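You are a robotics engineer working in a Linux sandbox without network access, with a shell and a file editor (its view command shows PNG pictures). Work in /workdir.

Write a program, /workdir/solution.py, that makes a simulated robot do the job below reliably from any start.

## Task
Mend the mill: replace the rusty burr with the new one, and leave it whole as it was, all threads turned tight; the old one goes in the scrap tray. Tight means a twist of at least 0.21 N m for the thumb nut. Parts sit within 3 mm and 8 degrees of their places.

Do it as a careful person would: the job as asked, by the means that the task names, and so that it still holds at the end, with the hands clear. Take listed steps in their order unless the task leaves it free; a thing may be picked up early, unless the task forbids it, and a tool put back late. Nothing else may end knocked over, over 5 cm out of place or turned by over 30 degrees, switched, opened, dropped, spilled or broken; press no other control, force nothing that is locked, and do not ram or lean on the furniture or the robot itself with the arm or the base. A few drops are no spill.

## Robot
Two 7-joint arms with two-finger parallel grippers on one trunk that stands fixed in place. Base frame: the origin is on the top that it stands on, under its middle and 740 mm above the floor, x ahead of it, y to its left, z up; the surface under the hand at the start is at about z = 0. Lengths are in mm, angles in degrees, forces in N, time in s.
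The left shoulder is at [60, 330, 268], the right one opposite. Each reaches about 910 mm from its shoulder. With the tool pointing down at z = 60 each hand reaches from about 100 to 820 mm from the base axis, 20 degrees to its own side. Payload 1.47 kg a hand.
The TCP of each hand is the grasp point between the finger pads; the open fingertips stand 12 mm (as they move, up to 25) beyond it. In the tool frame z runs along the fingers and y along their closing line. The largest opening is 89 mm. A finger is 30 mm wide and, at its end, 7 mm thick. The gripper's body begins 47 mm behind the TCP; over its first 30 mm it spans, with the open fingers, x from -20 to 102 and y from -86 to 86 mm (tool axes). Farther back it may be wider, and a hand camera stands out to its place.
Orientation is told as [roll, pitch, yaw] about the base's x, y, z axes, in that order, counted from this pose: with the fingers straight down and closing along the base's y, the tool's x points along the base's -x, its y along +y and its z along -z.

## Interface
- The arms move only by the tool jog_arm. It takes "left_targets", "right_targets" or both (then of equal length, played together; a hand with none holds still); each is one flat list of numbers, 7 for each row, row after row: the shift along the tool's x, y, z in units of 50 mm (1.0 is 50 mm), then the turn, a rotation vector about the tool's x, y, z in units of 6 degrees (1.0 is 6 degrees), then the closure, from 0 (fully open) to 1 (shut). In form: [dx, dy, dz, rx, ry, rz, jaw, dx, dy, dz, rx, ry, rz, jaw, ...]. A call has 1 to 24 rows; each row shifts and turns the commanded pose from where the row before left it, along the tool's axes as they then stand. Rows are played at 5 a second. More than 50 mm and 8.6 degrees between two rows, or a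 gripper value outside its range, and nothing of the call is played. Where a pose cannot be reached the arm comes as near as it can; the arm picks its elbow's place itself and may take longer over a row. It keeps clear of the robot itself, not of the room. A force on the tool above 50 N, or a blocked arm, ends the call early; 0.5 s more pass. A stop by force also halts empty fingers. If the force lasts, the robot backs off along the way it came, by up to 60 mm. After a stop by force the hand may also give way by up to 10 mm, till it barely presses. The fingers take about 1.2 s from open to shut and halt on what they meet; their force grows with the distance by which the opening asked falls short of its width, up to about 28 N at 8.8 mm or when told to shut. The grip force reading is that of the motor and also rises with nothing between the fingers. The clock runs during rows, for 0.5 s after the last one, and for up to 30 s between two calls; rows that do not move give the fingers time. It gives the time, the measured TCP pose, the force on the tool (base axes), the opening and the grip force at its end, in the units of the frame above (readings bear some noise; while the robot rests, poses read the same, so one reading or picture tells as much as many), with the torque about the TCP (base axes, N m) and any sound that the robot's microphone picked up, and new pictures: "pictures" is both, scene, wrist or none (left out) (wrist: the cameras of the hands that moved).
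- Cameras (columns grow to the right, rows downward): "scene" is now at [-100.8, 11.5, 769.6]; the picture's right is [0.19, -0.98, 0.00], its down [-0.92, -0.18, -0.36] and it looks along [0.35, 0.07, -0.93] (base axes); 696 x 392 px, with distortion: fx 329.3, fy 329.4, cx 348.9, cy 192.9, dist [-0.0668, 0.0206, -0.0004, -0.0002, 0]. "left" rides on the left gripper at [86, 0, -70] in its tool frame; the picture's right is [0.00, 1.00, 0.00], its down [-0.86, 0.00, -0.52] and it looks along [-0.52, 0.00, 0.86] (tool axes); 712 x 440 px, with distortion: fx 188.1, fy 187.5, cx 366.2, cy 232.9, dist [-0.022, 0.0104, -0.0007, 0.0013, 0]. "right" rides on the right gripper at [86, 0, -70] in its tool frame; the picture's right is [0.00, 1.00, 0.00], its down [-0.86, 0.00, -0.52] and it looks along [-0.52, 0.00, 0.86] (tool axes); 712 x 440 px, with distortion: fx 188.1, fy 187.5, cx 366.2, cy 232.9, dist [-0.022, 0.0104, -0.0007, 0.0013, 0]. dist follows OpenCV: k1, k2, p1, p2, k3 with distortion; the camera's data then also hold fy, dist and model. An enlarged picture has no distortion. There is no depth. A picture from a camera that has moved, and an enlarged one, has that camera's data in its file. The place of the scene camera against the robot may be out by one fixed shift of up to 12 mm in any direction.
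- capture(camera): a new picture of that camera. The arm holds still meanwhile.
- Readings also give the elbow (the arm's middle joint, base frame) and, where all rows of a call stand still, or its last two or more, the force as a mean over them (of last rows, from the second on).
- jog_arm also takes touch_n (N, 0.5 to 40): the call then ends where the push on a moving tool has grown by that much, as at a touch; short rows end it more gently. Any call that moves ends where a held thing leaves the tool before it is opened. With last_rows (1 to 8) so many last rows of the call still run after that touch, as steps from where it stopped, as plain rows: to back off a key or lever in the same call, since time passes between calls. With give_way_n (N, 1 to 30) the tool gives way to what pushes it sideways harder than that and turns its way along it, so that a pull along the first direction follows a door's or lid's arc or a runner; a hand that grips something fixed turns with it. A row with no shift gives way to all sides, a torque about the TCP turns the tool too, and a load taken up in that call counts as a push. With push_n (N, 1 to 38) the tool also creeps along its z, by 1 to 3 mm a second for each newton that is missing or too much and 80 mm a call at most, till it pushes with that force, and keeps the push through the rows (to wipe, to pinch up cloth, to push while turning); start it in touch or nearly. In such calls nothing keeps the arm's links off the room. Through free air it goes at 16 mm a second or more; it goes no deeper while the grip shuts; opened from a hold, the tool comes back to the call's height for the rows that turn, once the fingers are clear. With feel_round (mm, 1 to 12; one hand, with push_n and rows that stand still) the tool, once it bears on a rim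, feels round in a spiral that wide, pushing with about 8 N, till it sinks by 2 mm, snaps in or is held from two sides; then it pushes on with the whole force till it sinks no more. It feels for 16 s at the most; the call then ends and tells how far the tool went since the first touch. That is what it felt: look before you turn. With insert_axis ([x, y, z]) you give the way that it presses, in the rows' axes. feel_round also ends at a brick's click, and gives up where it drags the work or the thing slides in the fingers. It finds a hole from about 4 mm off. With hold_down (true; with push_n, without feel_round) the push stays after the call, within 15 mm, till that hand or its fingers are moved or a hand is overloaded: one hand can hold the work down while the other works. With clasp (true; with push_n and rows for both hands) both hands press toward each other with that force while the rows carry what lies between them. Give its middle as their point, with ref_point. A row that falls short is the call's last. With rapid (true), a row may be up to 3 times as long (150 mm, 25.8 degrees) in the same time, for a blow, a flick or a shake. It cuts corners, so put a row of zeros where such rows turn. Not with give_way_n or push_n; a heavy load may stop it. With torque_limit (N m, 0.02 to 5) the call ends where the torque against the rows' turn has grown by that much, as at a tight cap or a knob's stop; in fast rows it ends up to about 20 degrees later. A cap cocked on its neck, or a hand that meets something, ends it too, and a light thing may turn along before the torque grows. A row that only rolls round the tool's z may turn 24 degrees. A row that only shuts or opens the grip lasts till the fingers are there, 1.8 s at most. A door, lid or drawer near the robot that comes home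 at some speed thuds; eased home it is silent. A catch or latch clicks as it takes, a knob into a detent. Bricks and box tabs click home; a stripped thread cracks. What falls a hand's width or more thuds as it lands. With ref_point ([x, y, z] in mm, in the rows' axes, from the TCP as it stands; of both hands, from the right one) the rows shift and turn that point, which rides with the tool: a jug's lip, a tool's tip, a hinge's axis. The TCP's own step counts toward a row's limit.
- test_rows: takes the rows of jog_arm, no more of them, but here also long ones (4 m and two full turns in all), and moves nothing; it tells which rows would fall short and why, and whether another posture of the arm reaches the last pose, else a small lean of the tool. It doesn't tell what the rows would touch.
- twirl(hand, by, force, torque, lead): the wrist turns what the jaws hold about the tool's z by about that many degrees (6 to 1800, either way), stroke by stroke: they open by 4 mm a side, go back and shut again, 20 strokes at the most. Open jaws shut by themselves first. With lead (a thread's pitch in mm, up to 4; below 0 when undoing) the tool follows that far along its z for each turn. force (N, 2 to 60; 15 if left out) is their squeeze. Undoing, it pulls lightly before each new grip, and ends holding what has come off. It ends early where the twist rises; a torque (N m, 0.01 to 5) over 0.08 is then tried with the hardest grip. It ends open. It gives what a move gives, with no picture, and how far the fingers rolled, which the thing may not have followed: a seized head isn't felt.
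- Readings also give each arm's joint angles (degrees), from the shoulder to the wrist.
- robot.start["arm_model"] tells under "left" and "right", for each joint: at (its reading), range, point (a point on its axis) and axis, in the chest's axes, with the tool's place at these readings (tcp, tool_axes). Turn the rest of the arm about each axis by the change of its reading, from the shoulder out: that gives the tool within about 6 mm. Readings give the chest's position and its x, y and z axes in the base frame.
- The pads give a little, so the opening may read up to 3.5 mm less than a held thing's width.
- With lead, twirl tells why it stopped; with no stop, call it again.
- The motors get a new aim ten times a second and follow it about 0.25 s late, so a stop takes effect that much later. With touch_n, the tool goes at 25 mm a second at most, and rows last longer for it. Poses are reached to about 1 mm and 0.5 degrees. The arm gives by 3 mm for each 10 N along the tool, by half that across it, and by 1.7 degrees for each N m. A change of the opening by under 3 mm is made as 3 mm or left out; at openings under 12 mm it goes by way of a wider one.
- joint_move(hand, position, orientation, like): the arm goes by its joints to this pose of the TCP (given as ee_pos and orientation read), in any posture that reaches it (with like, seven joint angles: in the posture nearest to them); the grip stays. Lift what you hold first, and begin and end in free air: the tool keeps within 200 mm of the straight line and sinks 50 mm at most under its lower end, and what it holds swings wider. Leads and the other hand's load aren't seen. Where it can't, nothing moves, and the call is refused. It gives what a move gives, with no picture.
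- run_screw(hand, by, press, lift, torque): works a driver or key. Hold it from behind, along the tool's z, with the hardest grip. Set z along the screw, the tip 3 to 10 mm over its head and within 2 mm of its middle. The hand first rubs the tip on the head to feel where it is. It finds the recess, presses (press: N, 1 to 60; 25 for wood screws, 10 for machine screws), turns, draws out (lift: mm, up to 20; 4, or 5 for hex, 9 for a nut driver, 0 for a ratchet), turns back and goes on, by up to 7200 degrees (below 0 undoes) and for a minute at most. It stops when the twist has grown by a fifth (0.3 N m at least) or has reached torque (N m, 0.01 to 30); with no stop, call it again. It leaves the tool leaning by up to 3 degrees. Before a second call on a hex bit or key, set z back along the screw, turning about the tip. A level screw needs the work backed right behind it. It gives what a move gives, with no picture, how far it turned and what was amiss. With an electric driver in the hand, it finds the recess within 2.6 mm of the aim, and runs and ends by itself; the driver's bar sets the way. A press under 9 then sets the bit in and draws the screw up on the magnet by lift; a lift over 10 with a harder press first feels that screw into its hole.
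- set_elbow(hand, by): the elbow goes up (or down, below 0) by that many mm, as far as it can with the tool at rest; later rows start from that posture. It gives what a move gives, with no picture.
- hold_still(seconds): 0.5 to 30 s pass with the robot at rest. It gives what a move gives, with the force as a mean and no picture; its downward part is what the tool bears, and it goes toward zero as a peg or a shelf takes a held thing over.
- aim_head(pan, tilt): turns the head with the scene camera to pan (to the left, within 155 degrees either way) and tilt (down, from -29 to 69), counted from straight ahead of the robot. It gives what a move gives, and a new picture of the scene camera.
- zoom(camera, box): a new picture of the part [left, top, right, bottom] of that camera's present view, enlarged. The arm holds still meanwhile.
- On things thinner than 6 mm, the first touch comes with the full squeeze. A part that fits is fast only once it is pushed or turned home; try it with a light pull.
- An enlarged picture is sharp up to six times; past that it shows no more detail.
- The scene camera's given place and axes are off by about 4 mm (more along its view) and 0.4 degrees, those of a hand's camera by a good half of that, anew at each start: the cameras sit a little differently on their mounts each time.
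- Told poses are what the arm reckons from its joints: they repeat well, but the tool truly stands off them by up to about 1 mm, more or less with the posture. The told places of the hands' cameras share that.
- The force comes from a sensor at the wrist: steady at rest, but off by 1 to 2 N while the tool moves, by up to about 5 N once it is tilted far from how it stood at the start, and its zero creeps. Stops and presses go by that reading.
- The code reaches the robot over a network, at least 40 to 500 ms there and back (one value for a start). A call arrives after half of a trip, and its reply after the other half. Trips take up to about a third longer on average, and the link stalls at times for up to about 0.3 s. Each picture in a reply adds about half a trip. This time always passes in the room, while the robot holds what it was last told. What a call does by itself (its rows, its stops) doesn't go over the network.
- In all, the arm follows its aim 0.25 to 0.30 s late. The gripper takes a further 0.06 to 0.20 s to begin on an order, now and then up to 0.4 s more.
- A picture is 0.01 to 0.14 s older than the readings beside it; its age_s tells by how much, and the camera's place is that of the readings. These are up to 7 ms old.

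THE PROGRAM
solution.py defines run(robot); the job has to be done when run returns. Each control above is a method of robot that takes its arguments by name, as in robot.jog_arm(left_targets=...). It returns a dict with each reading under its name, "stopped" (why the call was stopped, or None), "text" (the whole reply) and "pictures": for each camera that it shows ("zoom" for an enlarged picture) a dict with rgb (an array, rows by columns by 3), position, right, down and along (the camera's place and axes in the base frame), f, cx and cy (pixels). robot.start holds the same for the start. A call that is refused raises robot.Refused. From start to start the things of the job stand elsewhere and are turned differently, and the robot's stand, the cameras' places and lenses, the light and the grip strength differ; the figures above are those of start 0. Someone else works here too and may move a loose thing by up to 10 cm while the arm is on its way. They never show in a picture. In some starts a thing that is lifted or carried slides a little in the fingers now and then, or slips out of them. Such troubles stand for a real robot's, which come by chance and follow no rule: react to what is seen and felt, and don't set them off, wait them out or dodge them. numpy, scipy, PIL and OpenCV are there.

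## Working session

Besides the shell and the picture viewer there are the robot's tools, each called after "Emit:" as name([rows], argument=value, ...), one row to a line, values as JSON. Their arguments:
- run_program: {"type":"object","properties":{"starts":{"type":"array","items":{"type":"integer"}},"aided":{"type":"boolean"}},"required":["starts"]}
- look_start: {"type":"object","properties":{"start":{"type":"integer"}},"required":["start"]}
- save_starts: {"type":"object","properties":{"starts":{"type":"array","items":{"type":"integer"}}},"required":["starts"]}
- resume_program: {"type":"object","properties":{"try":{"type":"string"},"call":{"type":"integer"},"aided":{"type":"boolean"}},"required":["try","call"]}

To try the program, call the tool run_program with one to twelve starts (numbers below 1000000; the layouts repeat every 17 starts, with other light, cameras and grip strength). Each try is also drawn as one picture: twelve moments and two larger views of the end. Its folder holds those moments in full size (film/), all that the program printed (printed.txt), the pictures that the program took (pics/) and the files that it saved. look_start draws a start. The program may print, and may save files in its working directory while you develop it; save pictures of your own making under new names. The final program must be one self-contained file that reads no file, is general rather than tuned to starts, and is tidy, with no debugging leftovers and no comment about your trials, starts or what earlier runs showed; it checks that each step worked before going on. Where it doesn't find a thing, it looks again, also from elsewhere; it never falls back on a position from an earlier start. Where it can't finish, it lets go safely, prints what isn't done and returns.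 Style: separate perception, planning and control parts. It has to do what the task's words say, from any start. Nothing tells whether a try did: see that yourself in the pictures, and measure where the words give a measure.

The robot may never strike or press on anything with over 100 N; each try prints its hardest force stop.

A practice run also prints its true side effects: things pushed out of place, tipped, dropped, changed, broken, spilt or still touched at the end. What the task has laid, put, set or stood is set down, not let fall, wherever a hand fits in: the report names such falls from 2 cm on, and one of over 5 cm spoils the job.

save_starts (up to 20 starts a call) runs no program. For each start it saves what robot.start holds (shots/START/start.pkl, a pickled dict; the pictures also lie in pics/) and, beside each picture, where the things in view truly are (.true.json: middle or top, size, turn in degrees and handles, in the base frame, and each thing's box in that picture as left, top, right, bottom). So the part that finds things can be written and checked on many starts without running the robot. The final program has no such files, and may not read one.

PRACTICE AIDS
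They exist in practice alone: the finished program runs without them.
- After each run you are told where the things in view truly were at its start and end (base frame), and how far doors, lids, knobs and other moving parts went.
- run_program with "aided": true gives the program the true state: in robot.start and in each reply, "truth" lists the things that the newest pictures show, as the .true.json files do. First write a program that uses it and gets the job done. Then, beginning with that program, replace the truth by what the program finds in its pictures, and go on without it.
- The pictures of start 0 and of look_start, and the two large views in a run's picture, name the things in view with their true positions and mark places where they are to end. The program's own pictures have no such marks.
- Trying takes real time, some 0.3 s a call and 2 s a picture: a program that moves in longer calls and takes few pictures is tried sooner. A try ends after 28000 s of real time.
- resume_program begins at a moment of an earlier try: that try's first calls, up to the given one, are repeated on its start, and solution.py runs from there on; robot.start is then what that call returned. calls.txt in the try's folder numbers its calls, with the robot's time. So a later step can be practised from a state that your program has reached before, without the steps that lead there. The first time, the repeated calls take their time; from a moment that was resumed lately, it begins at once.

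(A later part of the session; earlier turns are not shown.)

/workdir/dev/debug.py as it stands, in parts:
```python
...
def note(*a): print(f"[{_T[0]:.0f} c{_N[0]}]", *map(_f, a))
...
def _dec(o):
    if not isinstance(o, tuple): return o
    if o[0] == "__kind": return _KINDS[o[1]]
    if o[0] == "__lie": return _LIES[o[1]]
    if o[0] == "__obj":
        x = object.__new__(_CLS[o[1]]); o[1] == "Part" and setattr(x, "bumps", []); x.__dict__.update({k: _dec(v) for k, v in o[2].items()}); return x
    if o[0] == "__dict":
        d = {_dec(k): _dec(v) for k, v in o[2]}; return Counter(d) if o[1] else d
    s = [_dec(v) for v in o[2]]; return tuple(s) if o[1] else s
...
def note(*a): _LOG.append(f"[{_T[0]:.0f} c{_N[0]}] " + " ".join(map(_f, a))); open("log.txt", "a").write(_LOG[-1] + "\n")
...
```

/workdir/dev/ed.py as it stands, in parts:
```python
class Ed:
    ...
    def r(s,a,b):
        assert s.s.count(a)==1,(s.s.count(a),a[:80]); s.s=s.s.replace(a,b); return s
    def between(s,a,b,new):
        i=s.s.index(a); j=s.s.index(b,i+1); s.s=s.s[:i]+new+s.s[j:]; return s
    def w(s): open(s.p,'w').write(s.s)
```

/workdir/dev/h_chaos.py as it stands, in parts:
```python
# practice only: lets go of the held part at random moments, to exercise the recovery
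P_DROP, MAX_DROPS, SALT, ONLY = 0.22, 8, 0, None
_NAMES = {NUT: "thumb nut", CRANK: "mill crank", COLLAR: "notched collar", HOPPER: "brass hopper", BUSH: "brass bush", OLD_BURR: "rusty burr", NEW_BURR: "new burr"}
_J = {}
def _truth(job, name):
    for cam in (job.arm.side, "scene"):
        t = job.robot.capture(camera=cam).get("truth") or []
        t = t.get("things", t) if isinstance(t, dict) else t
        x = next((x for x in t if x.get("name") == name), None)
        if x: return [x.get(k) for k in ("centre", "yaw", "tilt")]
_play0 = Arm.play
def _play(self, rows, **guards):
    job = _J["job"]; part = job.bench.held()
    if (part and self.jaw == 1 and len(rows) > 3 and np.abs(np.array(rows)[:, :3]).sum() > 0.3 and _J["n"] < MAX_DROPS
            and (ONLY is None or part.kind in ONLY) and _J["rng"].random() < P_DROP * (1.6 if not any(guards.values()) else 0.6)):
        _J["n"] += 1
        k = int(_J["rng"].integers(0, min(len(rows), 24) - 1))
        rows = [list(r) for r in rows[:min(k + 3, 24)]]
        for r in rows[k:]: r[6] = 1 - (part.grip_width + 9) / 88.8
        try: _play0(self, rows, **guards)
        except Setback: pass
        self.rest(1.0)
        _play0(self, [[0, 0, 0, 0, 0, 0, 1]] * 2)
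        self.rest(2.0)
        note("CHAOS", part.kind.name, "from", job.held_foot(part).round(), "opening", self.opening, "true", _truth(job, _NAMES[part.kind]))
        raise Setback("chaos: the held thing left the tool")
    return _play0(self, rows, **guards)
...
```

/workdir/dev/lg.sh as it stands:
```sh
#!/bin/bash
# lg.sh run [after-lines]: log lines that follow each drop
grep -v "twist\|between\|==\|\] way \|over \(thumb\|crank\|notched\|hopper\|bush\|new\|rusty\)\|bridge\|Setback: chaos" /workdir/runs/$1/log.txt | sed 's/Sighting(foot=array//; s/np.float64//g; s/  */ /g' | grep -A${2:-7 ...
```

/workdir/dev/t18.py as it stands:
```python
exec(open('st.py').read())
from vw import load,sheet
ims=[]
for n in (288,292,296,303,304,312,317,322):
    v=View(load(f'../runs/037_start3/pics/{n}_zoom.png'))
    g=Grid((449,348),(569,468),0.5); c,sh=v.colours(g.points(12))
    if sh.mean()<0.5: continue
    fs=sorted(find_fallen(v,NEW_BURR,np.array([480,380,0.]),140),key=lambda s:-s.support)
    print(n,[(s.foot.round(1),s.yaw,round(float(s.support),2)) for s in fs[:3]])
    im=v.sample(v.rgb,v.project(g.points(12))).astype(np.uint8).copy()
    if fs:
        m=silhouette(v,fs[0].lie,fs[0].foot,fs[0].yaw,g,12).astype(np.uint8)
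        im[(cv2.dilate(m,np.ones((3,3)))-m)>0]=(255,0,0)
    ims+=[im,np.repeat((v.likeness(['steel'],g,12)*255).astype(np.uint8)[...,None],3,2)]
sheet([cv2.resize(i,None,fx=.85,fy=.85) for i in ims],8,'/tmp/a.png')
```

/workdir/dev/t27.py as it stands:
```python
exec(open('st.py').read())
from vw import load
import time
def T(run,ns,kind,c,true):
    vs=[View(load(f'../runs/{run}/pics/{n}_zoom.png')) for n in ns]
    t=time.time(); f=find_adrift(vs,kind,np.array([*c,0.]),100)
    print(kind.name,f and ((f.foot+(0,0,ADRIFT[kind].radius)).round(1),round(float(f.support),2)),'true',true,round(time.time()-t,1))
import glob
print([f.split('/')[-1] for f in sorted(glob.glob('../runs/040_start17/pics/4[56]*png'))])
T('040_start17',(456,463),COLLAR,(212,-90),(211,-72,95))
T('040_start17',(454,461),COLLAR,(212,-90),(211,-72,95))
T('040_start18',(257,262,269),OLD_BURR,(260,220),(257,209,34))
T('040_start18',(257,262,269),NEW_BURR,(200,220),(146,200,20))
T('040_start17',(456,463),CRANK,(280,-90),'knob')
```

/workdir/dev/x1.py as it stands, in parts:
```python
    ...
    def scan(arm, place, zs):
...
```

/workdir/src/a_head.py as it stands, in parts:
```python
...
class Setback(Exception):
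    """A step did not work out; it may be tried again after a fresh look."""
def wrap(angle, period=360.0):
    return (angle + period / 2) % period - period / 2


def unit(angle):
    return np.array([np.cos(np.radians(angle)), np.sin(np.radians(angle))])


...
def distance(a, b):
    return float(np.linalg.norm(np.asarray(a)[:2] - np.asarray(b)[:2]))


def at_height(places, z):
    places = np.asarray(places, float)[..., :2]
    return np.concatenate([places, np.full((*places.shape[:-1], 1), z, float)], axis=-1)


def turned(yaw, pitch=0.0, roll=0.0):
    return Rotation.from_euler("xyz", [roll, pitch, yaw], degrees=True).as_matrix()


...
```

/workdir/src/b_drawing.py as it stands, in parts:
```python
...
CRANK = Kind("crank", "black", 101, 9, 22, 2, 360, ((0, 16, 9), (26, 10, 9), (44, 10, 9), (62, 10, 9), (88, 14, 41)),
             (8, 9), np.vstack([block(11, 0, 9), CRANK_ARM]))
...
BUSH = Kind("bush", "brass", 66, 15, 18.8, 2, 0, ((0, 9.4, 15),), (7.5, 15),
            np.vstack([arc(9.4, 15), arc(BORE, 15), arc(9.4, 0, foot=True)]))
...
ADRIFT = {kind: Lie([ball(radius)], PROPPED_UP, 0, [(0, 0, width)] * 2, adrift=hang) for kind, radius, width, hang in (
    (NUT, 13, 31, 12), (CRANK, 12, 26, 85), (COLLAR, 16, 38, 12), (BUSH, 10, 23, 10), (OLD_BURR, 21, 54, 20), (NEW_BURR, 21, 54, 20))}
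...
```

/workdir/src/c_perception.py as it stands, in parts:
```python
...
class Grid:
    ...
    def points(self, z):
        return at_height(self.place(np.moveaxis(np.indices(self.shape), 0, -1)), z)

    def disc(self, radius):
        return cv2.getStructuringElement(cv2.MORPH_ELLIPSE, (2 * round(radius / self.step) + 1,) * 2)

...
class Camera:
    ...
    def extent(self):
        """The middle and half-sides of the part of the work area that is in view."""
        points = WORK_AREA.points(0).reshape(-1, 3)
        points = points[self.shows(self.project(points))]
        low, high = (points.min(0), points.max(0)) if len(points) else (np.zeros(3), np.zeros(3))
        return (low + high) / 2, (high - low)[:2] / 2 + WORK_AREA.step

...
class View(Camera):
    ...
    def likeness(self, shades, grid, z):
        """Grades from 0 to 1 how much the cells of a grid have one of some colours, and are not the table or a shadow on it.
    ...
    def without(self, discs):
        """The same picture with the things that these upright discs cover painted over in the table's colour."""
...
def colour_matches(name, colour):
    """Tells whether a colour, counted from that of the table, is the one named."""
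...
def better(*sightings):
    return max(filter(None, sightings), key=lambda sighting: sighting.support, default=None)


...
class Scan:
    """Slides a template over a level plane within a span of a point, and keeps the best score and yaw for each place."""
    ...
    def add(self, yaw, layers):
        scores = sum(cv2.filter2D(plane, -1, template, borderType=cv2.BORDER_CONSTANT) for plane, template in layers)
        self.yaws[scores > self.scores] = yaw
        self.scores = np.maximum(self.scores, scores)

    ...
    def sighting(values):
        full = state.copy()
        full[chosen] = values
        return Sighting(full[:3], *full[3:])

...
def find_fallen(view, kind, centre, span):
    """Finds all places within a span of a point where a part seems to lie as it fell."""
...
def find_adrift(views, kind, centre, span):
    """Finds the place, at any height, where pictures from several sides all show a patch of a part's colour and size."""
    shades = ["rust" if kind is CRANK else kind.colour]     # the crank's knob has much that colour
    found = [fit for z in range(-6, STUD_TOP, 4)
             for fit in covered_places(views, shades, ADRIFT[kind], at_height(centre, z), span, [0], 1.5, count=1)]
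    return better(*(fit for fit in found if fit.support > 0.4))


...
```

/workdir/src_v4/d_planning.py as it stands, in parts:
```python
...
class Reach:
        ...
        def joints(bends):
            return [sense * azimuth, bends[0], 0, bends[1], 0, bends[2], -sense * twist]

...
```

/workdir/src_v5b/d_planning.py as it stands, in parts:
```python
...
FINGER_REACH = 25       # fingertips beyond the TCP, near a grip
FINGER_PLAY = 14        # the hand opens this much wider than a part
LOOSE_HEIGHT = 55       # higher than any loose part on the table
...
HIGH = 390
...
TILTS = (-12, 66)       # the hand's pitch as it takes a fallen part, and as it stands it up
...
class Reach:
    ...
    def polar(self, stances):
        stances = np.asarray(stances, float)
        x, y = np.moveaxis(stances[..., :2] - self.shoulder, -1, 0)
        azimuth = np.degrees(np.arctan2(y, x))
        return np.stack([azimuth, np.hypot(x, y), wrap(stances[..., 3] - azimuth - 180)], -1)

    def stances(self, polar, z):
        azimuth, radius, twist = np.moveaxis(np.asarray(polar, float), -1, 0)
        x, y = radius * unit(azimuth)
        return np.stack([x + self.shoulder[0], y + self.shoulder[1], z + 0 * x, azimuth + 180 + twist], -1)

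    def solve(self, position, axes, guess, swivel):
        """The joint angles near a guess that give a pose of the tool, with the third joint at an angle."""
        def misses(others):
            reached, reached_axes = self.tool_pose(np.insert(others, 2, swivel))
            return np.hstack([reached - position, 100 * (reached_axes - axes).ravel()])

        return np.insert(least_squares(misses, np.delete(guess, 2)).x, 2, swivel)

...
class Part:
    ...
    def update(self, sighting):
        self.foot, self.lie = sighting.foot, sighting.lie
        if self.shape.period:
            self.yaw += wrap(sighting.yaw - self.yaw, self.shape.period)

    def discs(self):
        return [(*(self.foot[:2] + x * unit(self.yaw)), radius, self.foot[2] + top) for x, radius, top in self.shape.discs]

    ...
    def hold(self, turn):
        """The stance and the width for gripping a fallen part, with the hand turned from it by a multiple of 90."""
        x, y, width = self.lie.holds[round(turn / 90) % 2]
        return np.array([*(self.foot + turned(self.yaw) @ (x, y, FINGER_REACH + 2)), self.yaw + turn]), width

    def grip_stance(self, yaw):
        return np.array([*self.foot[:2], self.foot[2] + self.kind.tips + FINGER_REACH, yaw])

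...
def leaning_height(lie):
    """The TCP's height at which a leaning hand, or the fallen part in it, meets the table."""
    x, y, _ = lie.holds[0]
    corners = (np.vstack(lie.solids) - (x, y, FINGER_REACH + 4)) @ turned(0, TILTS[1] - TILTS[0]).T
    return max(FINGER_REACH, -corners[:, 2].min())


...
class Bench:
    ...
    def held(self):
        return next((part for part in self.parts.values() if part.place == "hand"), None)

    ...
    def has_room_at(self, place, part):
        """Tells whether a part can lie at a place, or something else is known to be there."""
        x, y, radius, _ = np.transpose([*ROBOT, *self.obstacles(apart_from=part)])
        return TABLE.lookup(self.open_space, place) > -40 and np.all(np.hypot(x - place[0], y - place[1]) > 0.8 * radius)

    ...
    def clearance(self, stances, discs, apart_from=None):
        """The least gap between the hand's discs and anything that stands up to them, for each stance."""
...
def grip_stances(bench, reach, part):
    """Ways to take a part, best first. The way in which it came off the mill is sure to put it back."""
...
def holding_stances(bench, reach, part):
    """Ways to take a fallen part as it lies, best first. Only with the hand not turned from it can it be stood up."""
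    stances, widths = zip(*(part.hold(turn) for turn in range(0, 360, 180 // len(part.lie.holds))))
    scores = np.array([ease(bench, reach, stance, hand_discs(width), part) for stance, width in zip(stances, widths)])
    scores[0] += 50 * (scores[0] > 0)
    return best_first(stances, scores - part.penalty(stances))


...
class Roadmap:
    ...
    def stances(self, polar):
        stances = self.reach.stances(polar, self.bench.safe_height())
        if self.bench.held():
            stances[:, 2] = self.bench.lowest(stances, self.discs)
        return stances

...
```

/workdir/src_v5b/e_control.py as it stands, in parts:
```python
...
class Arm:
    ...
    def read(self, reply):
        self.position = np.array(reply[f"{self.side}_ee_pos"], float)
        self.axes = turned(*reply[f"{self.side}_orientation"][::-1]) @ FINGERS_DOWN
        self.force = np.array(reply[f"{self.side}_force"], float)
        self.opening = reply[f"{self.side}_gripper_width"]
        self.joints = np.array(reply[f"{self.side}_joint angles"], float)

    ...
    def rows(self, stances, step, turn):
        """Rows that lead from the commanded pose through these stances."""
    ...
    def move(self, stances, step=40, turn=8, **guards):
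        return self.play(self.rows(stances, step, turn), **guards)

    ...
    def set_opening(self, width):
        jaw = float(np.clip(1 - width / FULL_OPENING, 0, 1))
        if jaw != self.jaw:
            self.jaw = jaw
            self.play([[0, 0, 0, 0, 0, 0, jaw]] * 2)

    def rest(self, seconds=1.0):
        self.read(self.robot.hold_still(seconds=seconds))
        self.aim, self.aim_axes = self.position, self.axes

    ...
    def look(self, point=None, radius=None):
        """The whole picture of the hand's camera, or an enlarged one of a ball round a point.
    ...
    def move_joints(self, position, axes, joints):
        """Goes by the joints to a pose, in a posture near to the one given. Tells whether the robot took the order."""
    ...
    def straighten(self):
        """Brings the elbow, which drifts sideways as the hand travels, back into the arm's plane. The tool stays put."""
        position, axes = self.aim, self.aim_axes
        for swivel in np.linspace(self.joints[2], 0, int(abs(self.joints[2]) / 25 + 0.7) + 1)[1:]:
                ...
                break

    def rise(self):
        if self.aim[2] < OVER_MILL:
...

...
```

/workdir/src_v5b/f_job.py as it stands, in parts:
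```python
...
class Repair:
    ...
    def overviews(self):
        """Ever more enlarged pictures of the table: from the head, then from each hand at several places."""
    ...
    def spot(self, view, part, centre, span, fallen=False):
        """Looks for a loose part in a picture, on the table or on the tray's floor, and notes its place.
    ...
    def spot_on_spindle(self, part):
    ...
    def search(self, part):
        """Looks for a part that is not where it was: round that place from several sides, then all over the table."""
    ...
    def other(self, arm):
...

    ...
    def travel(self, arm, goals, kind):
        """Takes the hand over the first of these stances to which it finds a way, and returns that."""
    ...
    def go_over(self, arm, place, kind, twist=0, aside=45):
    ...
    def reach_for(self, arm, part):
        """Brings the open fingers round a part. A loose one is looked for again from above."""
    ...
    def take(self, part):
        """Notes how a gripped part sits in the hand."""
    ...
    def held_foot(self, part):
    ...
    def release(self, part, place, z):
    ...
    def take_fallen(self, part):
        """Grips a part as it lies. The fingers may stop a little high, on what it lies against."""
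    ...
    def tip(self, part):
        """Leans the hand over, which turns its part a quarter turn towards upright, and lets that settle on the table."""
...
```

View /tmp/a.png

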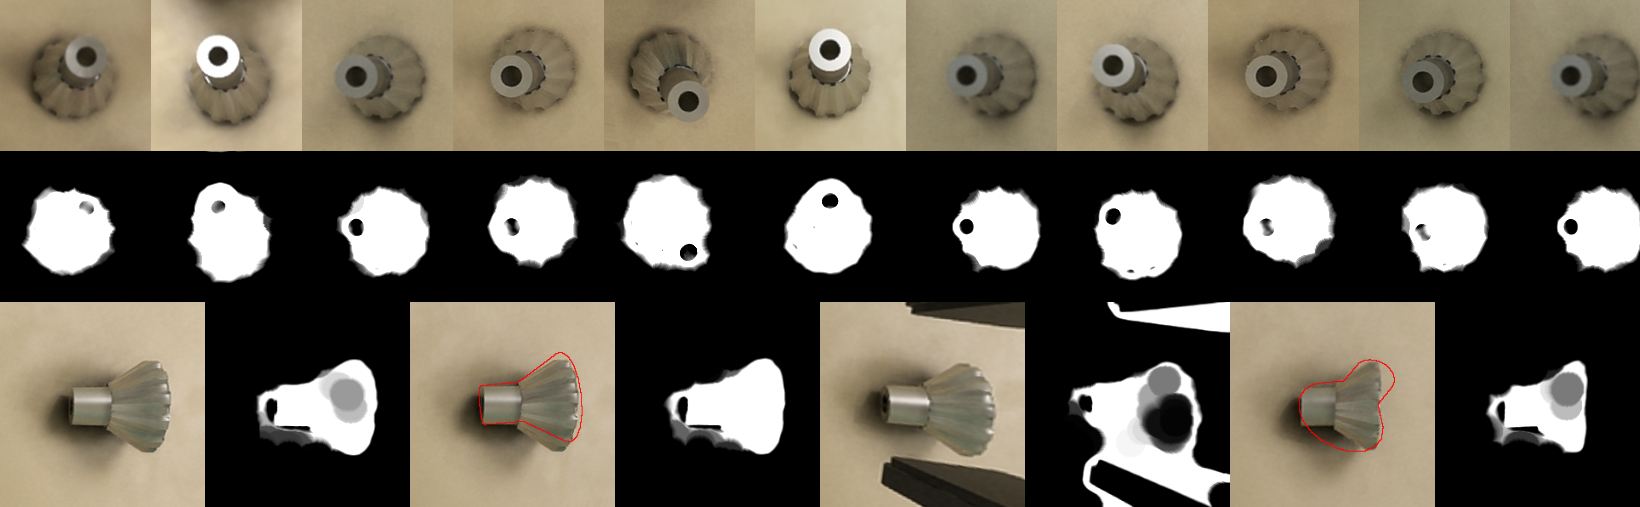

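```bash
cd /workdir/dev; cat > /tmp/e.py <<'E'
from ed import Ed
e=Ed('c_perception.py')
e.between('''    def likeness(self, shades, grid, z):''','''    def without(''','''    def likeness(self, shades, points):
        """Grades from 0 to 1 how much these points have one of some colours, and are not the table or a shadow on it."""
        colours, shown = self.colours(points)
        bare = shown & colour_matches("table", colours - self.table_colour)
        table = np.median(colours[bare], axis=0) if bare.any() else self.table_colour
        light, warmth, redness = np.moveaxis(colours - table, -1, 0)
        tests = {"brass": [(warmth - redness - 0.15) / 0.2],
                 "black": [(-light - 0.9) / 0.7, (0.45 - warmth) / 0.2, (redness + 0.26) / 0.08],
                 "steel": [(-redness - 0.01) / 0.03, np.maximum(-light, -warmth) / 0.2, (light + 1.2) / 0.3, (redness + 0.28) / 0.08],
                 "rust": [(redness - 0.08) / 0.1, (0.58 - redness) / 0.1, (redness - warmth + 0.3) / 0.12]}
        return (np.max([np.min(tests[shade], axis=0) for shade in shades], axis=0).clip(0, 1) * shown).astype(np.float32)

''')
e.r("view.likeness(shades, scan.grid, z)","view.likeness(shades, scan.grid.points(z))")
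e.r('''    def disc(self, radius):
        return cv2.getStructuringElement(cv2.MORPH_ELLIPSE, (2 * round(radius / self.step) + 1,) * 2)

''','')
e.r('''        fringes = [cv2.dilate(inside, scan.grid.disc(8 if lie.adrift else 3)) - inside for inside in insides]''',
'''        fringes = [cv2.dilate(inside, np.ones((3, 3)), iterations=round(fringe / step)) - inside for inside in insides]''')
e.r('''    scan, z = Scan(centre, span, lie.radius + 20, step), centre[2] + 12
''','''    scan, z, fringe = Scan(centre, span, lie.radius + 20, step), centre[2] + 12, 7.5 if lie.adrift else 2.5
''')
e.r('''        scan.add(yaw, zip(likenesses, (inside / inside.sum() - fringe / fringe.sum() for inside, fringe in zip(insides, fringes))))''',
'''        scan.add(yaw, zip(likenesses, (a / a.sum() - b / b.sum() for a, b in zip(insides, fringes))))''')
e.w()
E
PYTHONPATH=. python3 /tmp/e.py; sed -i "s/v.likeness(\['steel'\],g,12)/v.likeness(['steel'],g.points(12))/" t18.py t28.py;  python3 t18.py; python3 t27.py; cat t9.py | head -20
```

```text
288 [(array([510.2, 412. ,   0. ]), np.float64(88.0), 0.7)]
292 [(array([509.6, 412.6,   0. ]), np.float64(88.0), 0.67)]
296 [(array([510.8, 410.8,   0. ]), np.float64(88.0), 0.69)]
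317 [(array([510.8, 411.4,   0. ]), np.float64(88.0), 0.68)]
['454_zoom.png', '456_zoom.png', '461_zoom.png', '463_zoom.png', '468_zoom.png']
notched collar (array([211. , -67. ,  97.5]), 0.6) true (211, -72, 95) 0.4
notched collar (array([211. , -67. ,  97.5]), 0.62) true (211, -72, 95) 0.4
rusty burr (array([248.5, 204. ,  34.3]), 0.69) true (257, 209, 34) 0.7
new burr None true (146, 200, 20) 0.7
crank (array([ 300. , -163. ,   29.6]), 0.63) true knob 0.4
from src import *
exec(source('c'))
from vw import load, sheet
import re
def note(*a): pass
names={'thumb nut':NUT,'mill crank':CRANK,'notched collar':COLLAR,'brass bush':BUSH}
tot=0
for st in (0,2,4,6,7,12):
    d=f'/workdir/runs/034_start{st}'
    pics=[f for f in sorted(glob.glob(d+'/pics/*zoom.png')) if int(f.split('/')[-1][:3])>100]
    drops=[l for l in open(d+'/printed.txt') if l.startswith('DROP')]
    for i,l in enumerate(drops):
        m=re.match(r'DROP (\D+) \d.*\(\[(.*?)\]',l)
        if not m or m[1] not in names: continue
        kind=names[m[1]]; c=np.array(eval(m[2]))
        for f in pics[i:]:
            v=View(load(f))
            if not v.shows(v.project(c+np.array([[25,25,0],[-25,25,0],[25,-25,0],[-25,-25,0]])*(1.5 if kind is CRANK else .6))).all(): continue
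            t=time.time()
            ctr=at_height(c+(20,-30,0),0)
```

```bash
cd /workdir/runs; cat 039_*/log.txt 040_*/log.txt | grep "\] way .* True" | sed 's/.*\[\(.*\)\]$/\1/' | awk '{printf "%d ", $3}'; echo; grep -h "\] seat\|felt" 039_*/log.txt 040_*/log.txt | cut -c1-100 | awk '{$1="";$2=""; print}' | head -50
```

```text
-43 -16 1 -14 -20 45 7 -6 15 4 0 9 1 -51 -20 -18 6 -23 25 2 -9 15 3 10 12 5 19 6 7 -34 13 -9 -6 14 0 23 -13 1 -15 23 -20 -32 -28 5 -13 1 9 0 16 30 26 -12 9 -32 -5 -5 -5 -5 -4 -5 -4 -4 -4 -18 0 14 -16 4 -22 19 -42 0 -26 -25 20 3 -9 14 6 27 5 -29 17 -2 -18 -46 -12 
  seat new burr True [-0.02 0.43 0.1 ] [-0.5 0. 1. ]
  seat bush True [ 0.55 -0.3 -0.1 ] [0.1 0.1 0.6]
  seat hopper True [ 0.41 -0.04 0.1 ] [ 0. -0.6 0.2]
  seat notched collar True [ 0.38 -0.61 -0. ] [-0.1 -0.1 0.3]
  seat crank True [ 0.11 -0.49 5.9 ] [-0.1 -0.5 -1.1]
  felt [-0.49 -0.79 0.3 ] [ 0.2 0.5 -0.1]
  seat thumb nut True [ 0.22 -0.15 0. ] [0.1 0.1 0.3]
  seat new burr True [ 0.1 -0.23 3.1 ] [ 0.4 0.4 -1.6]
  felt [-1. 0.57 -0.2 ] [ 1.3 -1. -1.9]
  seat bush True [0.71 0.21 0.2 ] [ 0.4 -0.2 0.7]
  seat hopper True [0.7 0.08 0.5 ] [ 0.8 0.1 -1.6]
  seat notched collar True [-0.01 0.83 0.4 ] [0.3 0. 0.3]
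  seat crank True [ 0.11 -0.05 5.3 ] [ 0.2 -0.5 -1. ]
  felt [-0.59 0.05 -0.1 ] [ 1.5 -0.6 0.2]
  seat thumb nut True [ 0.14 0.26 -0. ] [-0.1 -0.5 0.2]
  seat new burr True [ 0.53 -0.32 0.5 ] [ 0.1 0.1 -1.5]
  seat bush True [ 0.36 -0.27 -0.2 ] [-0.2 0.4 1. ]
  seat hopper True [-0.02 0.08 0.4 ] [ 0. 0.1 -1.1]
  seat notched collar True [ 0.32 -0.08 0. ] [-0.1 0.3 0.7]
  seat crank True [-0.25 -0.17 5.7 ] [-0.6 -0.1 -1. ]
  felt [-0.25 0.53 0.3 ] [-0.5 0. 0.7]
  seat thumb nut True [-0.22 -0.02 -0. ] [0. 0.3 1.1]
  seat new burr True [-0.14 -0.75 0.2 ] [ 0.1 -0.1 -1.4]
  seat bush True [ 0.22 -0.45 0.1 ] [-0.2 0.1 1. ]
  seat hopper True [ 0.04 -0. 0.3 ] [ 0. 0. -1.5]
  seat notched collar True [-0.22 0.43 0.1 ] [-0.1 -0.8 0.7]
  seat crank True [-0.03 -0.17 -0. ] [-0.4 0.3 0.3]
  seat thumb nut True [0.09 0.06 0.2 ] [-0.3 -0.2 0.7]
  seat new burr True [ 0.19 -0.38 0. ] [ 0. -0.2 -1.6]
  seat bush True [0.35 0.11 0.2 ] [-0.4 -0.4 0.2]
  seat hopper True [0.07 0.39 0.5 ] [-0.3 -0.4 -2.1]
  seat new burr True [ 0.24 -0.14 0.2 ] [ 0. -0.3 -1.4]
  seat bush True [-0.19 -0.38 -0.19] [ 0. -0.6 1.4]
  seat hopper True [ 0.2 -0.44 0.01] [ 0. -0.4 -1. ]
  seat notched collar True [0.71 0.21 0.09] [-0.2 -0.5 0.8]
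  seat crank True [0.47 0.02 0.19] [-0.2 -0.6 0.9]
  seat thumb nut True [0.35 0.19 3.4 ] [ 0. -0.5 1. ]
  felt [ 0.25 -0.21 3. ] [0.4 0.3 0.4]
  felt [-0.25 0.09 2.6 ] [ 0. -0.3 1. ]
  seat thumb nut True [0.1 0.47 0.1 ] [-0.2 -0.4 0.9]
```

```bash
cd /workdir/dev; cat > /tmp/e.py <<'E'
from ed import Ed
e=Ed('b_drawing.py')
e.r("self.discs = ((0, self.radius, np.ptp(corners[:, 2])),)","self.discs = ((0, self.radius + adrift, np.ptp(corners[:, 2])),)")
e.w()

e=Ed('d_planning.py')
e.r("    bumps: list = field(default_factory=list)       # the hand's yaws at which it met something on its way down",
    "    misses: list = field(default_factory=list)      # the hand's yaws in the tries that failed to take it")
e.r("for yaw in self.bumps)","for yaw in self.misses)")
e.between('''    def hold(self, turn):''','''    def grip_stance(''','''    def hold(self, turn):
        """The stance and the width for gripping a fallen part, with the hand turned from it by a multiple of 90."""
        x, y, width = self.lie.holds[round(turn / 90) % 2]
        pitch = TILTS[0] * (self.lie.tipped and abs(turn) < 45)
        place = self.foot + turned(self.yaw) @ (x, y, FINGER_REACH + 2 + 0.15 * abs(pitch))
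        return np.array([*place, self.yaw + turn, pitch]), width

''')
e.r("cos, sin = unit(stances[..., 3:])","cos, sin = unit(stances[..., 3:4])")
e.r('''    """The same for a hand that leans over with a fallen part, and for the wrist behind it, which bends to one side."""''',
    '''    """Discs that cover a hand that leans over with a fallen part, and the wrist behind it, which bends to one side."""''')
e.r("first, last = self.reach.polar([self.start, goal])","first, last = self.reach.polar([self.start, goal[:4]])")
e.r('''    An empty hand travels over all known things. A loaded one keeps its load low, and rises only where it must.
''','''    An empty hand travels over all known things. A loaded one keeps its load low and over the open table where it can.
''')
e.r('''        a, b = self.cells.query_pairs''','''        if bench.held():
            rates += 2 * (bench.clearance(stances, np.array([(0, 0, 35, -HIGH)])) < 0)
        a, b = self.cells.query_pairs''')
e.r('''    def obstacles(self, apart_from=None):''','''    def other_discs(self, part):
        return [disc for other in self.parts.values() if other.loose and other is not part for disc in other.discs()]

    def obstacles(self, apart_from=None):''')
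e.w()

e=Ed('e_control.py')
e.between('''    def straighten(self):''','''    def rise(''','''    def straighten(self, leeway=8):
        """Brings the elbow, which drifts sideways as the hand travels, back into the arm's plane. The tool stays put."""
        position, axes, drift = self.aim, self.aim_axes, self.joints[2]
        if abs(drift) > leeway:
            for swivel in np.linspace(drift, 0, int(abs(drift) / 25 + 0.7) + 1)[1:]:
                if not self.move_joints(position, axes, self.reach.solve(position, axes, self.joints, swivel)):
                    break

''')
e.w()

e=Ed('f_job.py')
e.r("ATTEMPTS = 8","ATTEMPTS = 12")
e.r('''            found = better(*(sighting for sighting in find_fallen(view, part.kind, at_height(centre, 0), span)
                             if bench.has_room_at(sighting.foot, part)))''','''            sightings = find_fallen(view.without(bench.other_discs(part)), part.kind, at_height(centre, 0), span)
            found = better(*(sighting for sighting in sightings if bench.has_room_at(sighting.foot, part)))''')
e.between('''    def search(self, part):''','''    def look_between_fingers''','''    def search(self, part):
        """Looks for a part that is not where it was: round that place from several sides, then all over the table.

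        One that lies in no known way, or cannot be taken as it seems to lie, is gripped anyhow, to be laid elsewhere.
        """
        arm, bench, kind = self.arm, self.bench, part.kind
        over_mill, views = distance(part.foot, bench.mill.foot) < 45, []
        for twist in (0, 90, -90):
            self.go_over(arm, bench.mill.foot if over_mill else part.foot, kind, twist, aside=0 if over_mill else 45)
            if over_mill and self.spot_on_spindle(part):
                return
            view = arm.look(at_height(part.foot, 20), 150)
            if len(part.misses) < 2 and self.spot(view, part, part.foot, 140, fallen=True):
                return
            views.append(view.without(bench.other_discs(part)))
        adrift = kind in ADRIFT and len(part.misses) < 6 and find_adrift(views, kind, part.foot, 110)
        note("adrift", kind.name, adrift and (adrift.foot, adrift.support))
        if adrift:
            part.update(adrift)
            return self.take_fallen(part)
        part.misses = []
        for view in self.overviews():
            if view.dist is None and self.spot(view, part, *view.extent(), fallen=True):
                return
        raise Setback(f"the {kind.name} is nowhere to be seen")

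''')
e.r("return distance(tray.foot, before) < 5","return distance(tray.foot, before) < 10")
e.r('''                arm.straighten()
                return goal''','''                arm.straighten(leeway=35 if held else 8)
                return goal''')
e.between('''    def grip(self, part, width=None):''','''    def reach_for(''','''    def miss(self, part, what):
        """Gives up a try at taking a part. If it may not be where it was thought, it is to be looked for again."""
        part.misses.append(self.arm.yaw)
        if part.place == "spindle" or (part.loose and len(part.misses) > 1):
            part.place = "lost"
        raise Setback(f"{what} the {part.kind.name}")

    def grip(self, part, width=None):
        self.arm.set_opening(0)
        part.grip_width = width or part.kind.width
        if part.lie and part.lie.adrift:
            part.grip_width = max(self.arm.opening, BUSH.top)
        if abs(self.arm.opening - part.grip_width) > 2 + bool(part.lie):
            self.miss(part, "the fingers did not meet")

''')
e.r('''            part.bumps.append(stance[3])
            raise Setback(f"the fingers touched something over the {kind.name}")''','''            self.miss(part, "the fingers touched something over")''')
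e.r('''            raise Setback(f"the {kind.name} is not between the fingers")''','''            self.miss(part, "the fingers are not round")''')
e.r("part.place, part.askew, part.bumps = ","part.place, part.askew, part.misses = ")
e.r('''        force = 8 if part.kind is CRANK else 3
''','''        force, doubt = 8 if part.kind is CRANK else 3, part.lie.adrift if part.lie else 0
''')
e.r("or arm.move(stance - (0, 0, 6, 0), step=2, touch_n=force))","or arm.move(stance - (0, 0, 6 + doubt, 0), step=2, touch_n=force))")
e.r('''        self.release(part, place, level)
''','''        self.release(part, "lost" if doubt else place, level)
''')
e.between('''    def take_fallen(self, part):''','''    def tip(self''','''    def take_fallen(self, part):
        """Grips a part as it lies. The fingers may stop a little high, on what it lies against."""
        arm, bench, lie = self.arm, self.bench, part.lie
        if not lie.period:
            part.yaw = grip_stances(bench, arm.reach, part)[0][3]
        stance = self.travel(arm, holding_stances(bench, arm.reach, part), part.kind)
        up, width = np.eye(5)[2], part.hold(wrap(stance[3] - part.yaw))[1]
        arm.set_opening(width + FINGER_PLAY)
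        if arm.move(stance + LOOSE_HEIGHT * up, touch_n=12) or arm.move(stance, step=5, touch_n=4):
            if arm.position[2] > stance[2] + (1.2 * lie.radius if lie.adrift else 10):
                self.miss(part, "the fingers touched something over")
            arm.move(stance + (arm.position[2] + 2 - stance[2]) * up)
        self.grip(part, width)
        misses, part.fell = part.misses, True
        self.take(part)
        part.grip_offset[2] += lie.adrift
        if arm.move(stance + (arm.position[2] + 20 - stance[2]) * up, step=5, touch_n=12):
            part.place, part.misses = "lost", misses
            self.miss(part, "the fingers hold something fixed, not")

''')
e.r('''        z = leaning_height(part.lie)
''','''        arm.straighten()
        z = leaning_height(part.lie)
''')
e.w()
E
PYTHONPATH=. python3 /tmp/e.py; sed -i 's/_LIES = .*/_LIES = [l for ls in LIES.values() for l in ls] + [OVERTURNED[COLLAR], OVERTURNED[BUSH]] + list(ADRIFT.values())/; s/setattr(x, "bumps", \[\])/setattr(x, "misses", [])/' debug.py; cd ..; dev/build.sh | grep -v "unused local"; grep -n "fell\b" src/*.py
```

```text
unused top: ['CRANK_SOLIDS', 'ball', 'restored', 'true']
unused methods: []
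1911 solution.py
src/c_perception.py:319:    """Finds all places within a span of a point where a part seems to lie as it fell."""
src/d_planning.py:79:    fell: bool = False          # it may be upside down
src/e_control.py:70:                raise Setback(f"the {self.side} arm fell short of its aim")
src/f_job.py:174:            if part.fell and kind in (COLLAR, BUSH) and shows_mouth(view, kind, found):
src/f_job.py:336:            part.fell = False
src/f_job.py:479:        misses, part.fell = part.misses, True
src/f_job.py:596:            part.foot, part.place, part.fell = self.held_foot(part), "lost", True
```

```bash
cd /workdir/dev; cat > /tmp/e.py <<'E'
from ed import Ed
e=Ed('f_job.py')
e.r('''            part.update(adrift)
''','''            part.update(adrift)
            part.place = "table"
''')
e.between('''        misses, part.fell = part.misses, True''','''    def tip(self''','''        before = arm.position
        if arm.move(stance + (before[2] + 20 - stance[2]) * up, step=5, touch_n=12):
            self.miss(part, "the fingers cannot lift")
        part.foot, part.fell = part.foot + arm.position - before - (0, 0, lie.adrift), True
        self.take(part)

''')
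e.w()
E
PYTHONPATH=. python3 /tmp/e.py
python3 - <<'E'
s=open('/workdir/dev/h_chaos.py').read()
s=s.replace("P_DROP, MAX_DROPS, SALT, ONLY = 0.22, 8, 0, None","P_DROP, MAX_DROPS, SALT, ONLY, NEAR = 0.22, 8, 0, None, None")
s=s.replace('''    if (part and self.jaw == 1''','''    ks = None
    if part and NEAR:
        p, A, ks = self.aim.copy(), self.aim_axes, []
        for i, r in enumerate(rows[:22]):
            p = p + A @ r[:3] * 50; A = A @ Rotation.from_rotvec(np.radians(r[3:6]) * 6).as_matrix()
            if NEAR[0] < distance(p, job.bench.mill.foot) < NEAR[1] and not part.lie and _J.setdefault(part.kind, 0) < 1: ks.append(i)
    if ks and _J["n"] < MAX_DROPS and (ONLY is None or part.kind in ONLY) and _J["rng"].random() < P_DROP:
        _J["n"] += 1; _J[part.kind] += 1
        k = int(_J["rng"].choice(ks)); rows = [list(r) for r in rows[:k + 1]]
        rows[-1][:6] = list(np.array(rows[-1][:6]) * _J["rng"].uniform(0.3, 1))
        _play0(self, rows)
        try: _play0(self, [[0, 0, 0, 0, 0, 0, 1 - (part.grip_width + 9) / 88.8]] * 3)
        except Setback: pass
        self.rest(1.0)
        _play0(self, [[0, 0, 0, 0, 0, 0, 1]] * 2)
        self.rest(2.0)
        note("CHAOS", part.kind.name, "from", job.held_foot(part).round(), "opening", self.opening, "true", _truth(job, _NAMES[part.kind]))
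        raise Setback("chaos: the held thing left the tool")
    if (not NEAR and part and self.jaw == 1''')
open('/workdir/dev/h_chaos.py','w').write(s)
E
echo 'P_DROP, MAX_DROPS, ONLY, NEAR = 0.4, 3, (COLLAR, BUSH, OLD_BURR, NEW_BURR, CRANK), (12, 50)' > h_set.py; cd ..; dev/build.sh dev/h_chaos.py dev/h_set.py | grep -v "unused local"
```

```text
unused top: ['CRANK_SOLIDS', 'ball', 'restored', 'true']
unused methods: []
1966 solution.py
```

Emit:
run_program(starts=[17,18,21,26], aided=true)

```text
start 17: the program ran to its end; ended at 1685 s after 1071 calls; force stops 0; side effects: none; picture: runs/041_start17/film.png
truly, at the start (base frame, mm): new burr middle [105.0, -14.0, 20.0], turned -28.0 degrees; brass hopper middle [212.0, -100.0, 68.0], turned -90.0 degrees; notched collar middle [212.0, -100.0, 96.0], turned -90.0 degrees; mill crank middle [212.0, -145.0, 121.0], turned -90.0 degrees; thumb nut middle [212.0, -100.0, 118.0], turned -90.0 degrees; rusty burr middle [212.0, -100.0, 46.0], turned -90.0 degrees; scrap tray top [247.0, 167.0, 4.0], turned 88.0 degrees; leaflet middle [512.0, -68.0, 133.0], turned -92.0 degrees; scrap tray middle [247.0, 167.0, 13.0], turned 88.0 degrees
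truly, at the end (base frame, mm): new burr middle [105.0, -14.0, 20.0], turned -28.0 degrees; brass bush middle [212.0, -100.0, 74.0], turned -90.0 degrees; brass hopper middle [212.0, -100.0, 68.0], turned -90.0 degrees; notched collar middle [212.0, -100.0, 96.0], turned -91.0 degrees; mill crank middle [142.0, -242.0, 13.0], turned 110.0 degrees; thumb nut middle [280.0, 20.0, 8.0], turned 41.0 degrees; rusty burr middle [212.0, -100.0, 46.0], turned -90.0 degrees; scrap tray top [247.0, 167.0, 4.0], turned 88.0 degrees; leaflet middle [512.0, -68.0, 133.0], turned -92.0 degrees; scrap tray middle [247.0, 167.0, 13.0], turned 88.0 degrees
Setback: chaos: the held thing left the tool
Setback: the crank does not get to its place
Setback: the crank does not get to its place
Setback: the crank does not get to its place
Setback: the crank does not get to its place
Setback: the crank does not get to its place
Setback: the crank does not get to its place
Setback: the crank does not get to its place
Setback: the crank does not get to its place
Setback: the crank does not get to its place
Setback: the crank does not get to its place
Setback: the crank does not get to its place
Not done: take off the crank; take off the notched collar; take off the hopper; take off the bush; put the rus
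tilts {'mill crank': 80}

start 18: the program ran to its end; ended at 527 s after 379 calls; force stops 0; side effects: none; picture: runs/041_start18/film.png
truly, at the start (base frame, mm): new burr middle [146.0, 200.0, 20.0], turned -38.0 degrees; brass hopper middle [150.0, 62.0, 68.0], turned -135.0 degrees; notched collar middle [150.0, 62.0, 96.0], turned -135.0 degrees; mill crank middle [118.0, 30.0, 121.0], turned -135.0 degrees; thumb nut middle [150.0, 62.0, 118.0], turned -135.0 degrees; rusty burr middle [150.0, 62.0, 46.0], turned -135.0 degrees; scrap tray top [272.0, 233.0, 4.0], turned 127.0 degrees; leaflet middle [487.0, 76.0, 133.0], turned -116.0 degrees
truly, at the end (base frame, mm): new burr middle [191.0, 117.0, 26.0], turned 40.0 degrees; brass bush middle [199.0, -40.0, 8.0], turned 95.0 degrees; brass hopper middle [279.0, 81.0, 24.0], turned -59.0 degrees; notched collar middle [301.0, -240.0, 5.0], turned -160.0 degrees; mill crank middle [96.0, -127.0, 21.0], turned -171.0 degrees; thumb nut middle [221.0, -99.0, 8.0], turned 29.0 degrees; rusty burr middle [272.0, 232.0, 24.0], turned -149.0 degrees; scrap tray top [272.0, 234.0, 4.0], turned 127.0 degrees; scrap tray middle [272.0, 234.0, 13.0], turned 127.0 degrees; leaflet middle [487.0, 76.0, 133.0], turned -116.0 degrees
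Setback: chaos: the held thing left the tool
Setback: the new burr is not where it was
Setback: the new burr is not where it was
Setback: the new burr is not where it was
Setback: the new burr is not where it was
Setback: the new burr is not where it was
Setback: the new burr is not where it was
Setback: the new burr is not where it was
Setback: the new burr is not where it was
Setback: the new burr is not where it was
Setback: the new burr is not where it was
Setback: the new burr is not where it was
Not done: put on the new burr; put on the bush; put on the hopper; put on the notched collar; put on the crank
tilts {'new burr': 15}

start 21: the program crashed; ended at 792 s after 452 calls; force stops 0; side effects: none; picture: runs/041_start21/film.png
truly, at the start (base frame, mm): new burr middle [203.0, 129.0, 20.0], turned 59.0 degrees; brass hopper middle [212.0, -200.0, 68.0], turned -90.0 degrees; notched collar middle [212.0, -200.0, 96.0], turned -90.0 degrees; mill crank middle [212.0, -245.0, 121.0], turned -90.0 degrees; thumb nut middle [212.0, -200.0, 118.0], turned -90.0 degrees; rusty burr middle [212.0, -200.0, 46.0], turned -90.0 degrees; scrap tray top [165.0, -3.0, 4.0], turned -155.0 degrees; leaflet middle [513.0, -75.0, 133.0], turned -83.0 degrees; scrap tray middle [165.0, -3.0, 13.0], turned -155.0 degrees
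truly, at the end (base frame, mm): new burr middle [212.0, -201.0, 46.0], turned -5.0 degrees; brass bush middle [258.0, 181.0, 8.0], turned 17.0 degrees; brass hopper middle [442.0, -439.0, 24.0], turned -166.0 degrees; notched collar middle [303.0, -479.0, 5.0], turned -151.0 degrees; mill crank middle [296.0, -372.0, 21.0], turned 170.0 degrees; thumb nut middle [300.0, -39.0, 8.0], turned 156.0 degrees; rusty burr middle [170.0, -3.0, 24.0], turned -89.0 degrees; scrap tray top [165.0, -3.0, 4.0], turned -155.0 degrees; scrap tray middle [165.0, -3.0, 13.0], turned -155.0 degrees; leaflet middle [513.0, -75.0, 133.0], turned -83.0 degrees
m
Setback: the right arm fell short of its aim
Setback: the right arm fell short of its aim
Setback: the right arm fell short of its aim
Setback: the right arm fell short of its aim
Setback: the right arm fell short of its aim
Setback: the right arm fell short of its aim
Setback: the right arm fell short of its aim
Setback: the right arm fell short of its aim
Setback: the right arm fell short of its aim
Setback: the right arm fell short of its aim
Setback: the right arm fell short of its aim
Setback: the right arm fell short of its aim
Not done: put on the bush; put on the hopper; put on the notched collar; put on the crank; screw the thumb nut
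Traceback (most recent call last):
  File "solution.py", line 1856, in run
    def run(robot): _run(_Spy(robot))
                    ~~~~^^^^^^^^^^^^^
  File "solution.py", line 1825, in run
    Repair(robot).do()
    ~~~~~~~~~~~~~~~~^^
  File "solution.py", line 1962, in _do
    self.go_over_mill(); t = self.robot.capture(camera=self.arm.side).get("truth") or []
    ~~~~~~~~~~~~~~~~~^^
  File "solution.py", line 1442, in go_over_mill
    self.go_over(self.worker, self.bench.mill.foot, NUT, aside=0)
    ~~~~~~~~~~~~^^^^^^^^^^^^^^^^^^^^^^^^^^^^^^^^^^^^^^^^^^^^^^^^^
  File "solution.py", line 1439, in go_over
    self.travel(arm, viewing_stances(self.bench, arm.reach, place, twist, aside), kind)
    ~~~~~~~~~~~^^^^^^^^^^^^^^^^^^^^^^^^^^^^^^^^^^^^^^^^^^^^^^^^^^^^^^^^^^^^^^^^^^^^^^^^
  File "solution.py", line 1424, in travel
    self.get_ready(arm, goal, kind)
    ~~~~~~~~~~~~~~^^^^^^^^^^^^^^^^^
  File "solution.py", line 1414, in get_ready
    arm.to_height(self.bench.safe_height())
    ~~~~~~~~~~~~~^^^^^^^^^^^^^^^^^^^^^^^^^^
  File "solution.py", line 1101, in to_height
    return self.move([*self.aim[:2], z, self.yaw], step, **guards)
           ~~~~~~~~~^^^^^^^^^^^^^^^^^^^^^^^^^^^^^^^^^^^^^^^^^^^^^^
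  File "solution.py", line 1094, in move
    return self.play(self.rows(stances, step, turn), **guards)
           ~~~~~~~~~^^^^^^^^^^^^^^^^^^^^^^^^^^^^^^^^^^^^^^^^^^
  File "solution.py", line 1956, in _play
    return _play0(self, rows, **guards)
  File "solution.py", line 1086, in play
    raise Setback(f"the {self.side} arm fell short of its aim")
<run_path>.Setback: the right arm fell short of its aim

start 26: the program ran to its end; ended at 996 s after 787 calls; force stops 0; side effects: none; picture: runs/041_start26/film.png
truly, at the start (base frame, mm): new burr middle [249.0, 35.0, 20.0], turned 65.0 degrees; brass hopper middle [212.0, -300.0, 68.0], turned -90.0 degrees; notched collar middle [212.0, -300.0, 96.0], turned -90.0 degrees; mill crank middle [212.0, -345.0, 121.0], turned -90.0 degrees; thumb nut middle [212.0, -300.0, 118.0], turned -90.0 degrees; rusty burr middle [212.0, -300.0, 46.0], turned -90.0 degrees; scrap tray top [135.0, -113.0, 4.0], turned 147.0 degrees; leaflet middle [493.0, -260.0, 133.0], turned -100.0 degrees
truly, at the end (base frame, mm): new burr middle [348.0, -132.0, 17.0], turned 176.0 degrees; brass bush middle [320.0, -40.0, 8.0], turned 48.0 degrees; brass hopper middle [341.0, -601.0, 24.0], turned -163.0 degrees; notched collar middle [180.0, -600.0, 5.0], turned -156.0 degrees; mill crank middle [216.0, -509.0, 21.0], turned 166.0 degrees; thumb nut middle [318.0, -110.0, 8.0], turned 158.0 degrees; rusty burr middle [137.0, -109.0, 24.0], turned -30.0 degrees; scrap tray top [135.0, -113.0, 4.0], turned 147.0 degrees; scrap tray middle [135.0, -113.0, 13.0], turned 147.0 degrees; leaflet middle [493.0, -260.0, 133.0], turned -100.0 degrees
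Setback: chaos: the held thing left the tool
Setback: the right hand finds no way to its place for the new burr
Setback: the right hand finds no way to its place for the new burr
Setback: the right hand finds no way to its place for the new burr
Setback: the fingers did not meet the new burr
Setback: the fingers did not meet the new burr
Setback: the fingers did not meet the new burr
Setback: the fingers did not meet the new burr
Setback: the fingers did not meet the new burr
Setback: the fingers did not meet the new burr
Setback: the fingers did not meet the new burr
Setback: the fingers did not meet the new burr
Not done: put on the new burr; put on the bush; put on the hopper; put on the notched collar; put on the crank
tilts {'new burr': 113}
```

```bash
cd /workdir; for r in 17 18; do echo "== $r"; dev/lg.sh 041_start$r 14 190 | head -18; done
```

```text
== 17
[207 c140] CHAOS crank from [ 222. -113. 138.] opening 0.00 true ((142.00 -242.00 13.00) 110.00 80)
[209 c141] lost crank [ 222.36 -112.78 138.2 ]
[215 c148] on spindle crank None
[217 c150] spot crank None
[230 c155] on spindle crank None
[232 c157] spot crank ([ 127.16 -198.98 0. ] [ -95.2 -86.2 -138.2] 20.00 0.57 1)
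[251 c167] spot crank None
[257 c171] spot crank ([ 129.16 -201.78 0. ] [ 2. -2.8 0. ] 20.00 0.60 1)
[264 c175] spot crank None
[270 c179] spot crank ([ 128.76 -201.58 0. ] [-0.4 0.2 0. ] 20.00 0.60 1)
[277 c183] spot crank None
[283 c187] spot crank ([ 128.96 -201.38 0. ] [0.2 0.2 0. ] 20.00 0.60 1)
[290 c191] spot crank None
[296 c195] spot crank ([ 129.16 -201.78 0. ] [ 0.2 -0.4 0. ] 20.00 0.60 1)
[303 c199] spot crank None
== 18
[382 c233] CHAOS new burr from [171. 93. 133.] opening 0.00 true ((191.00 117.00 26.00) 40.00 15)
[384 c234] lost new burr [171.46 92.76 132.6 ]
[392 c242] on spindle new burr None
[394 c244] spot new burr ([194.09 121.36 0. ] [ 22.63 28.59 -132.6 ] 0.00 0.88 None)
[398 c249] spot new burr None
[398 c249] PRINT Setback: the new burr is not where it was
[406 c256] spot new burr ([193.93 120.68 0. ] [-0.17 -0.68 0. ] 0.00 0.66 None)
[409 c260] spot new burr None
[409 c260] PRINT Setback: the new burr is not where it was
[415 c266] spot new burr ([193.6 121.04 0. ] [-0.32 0.36 0. ] 0.00 0.67 None)
[418 c270] spot new burr None
[418 c270] PRINT Setback: the new burr is not where it was
[425 c276] spot new burr ([193.74 120.73 0. ] [ 0.13 -0.31 0. ] 0.00 0.67 None)
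[428 c280] spot new burr None
[428 c280] PRINT Setback: the new burr is not where it was
```

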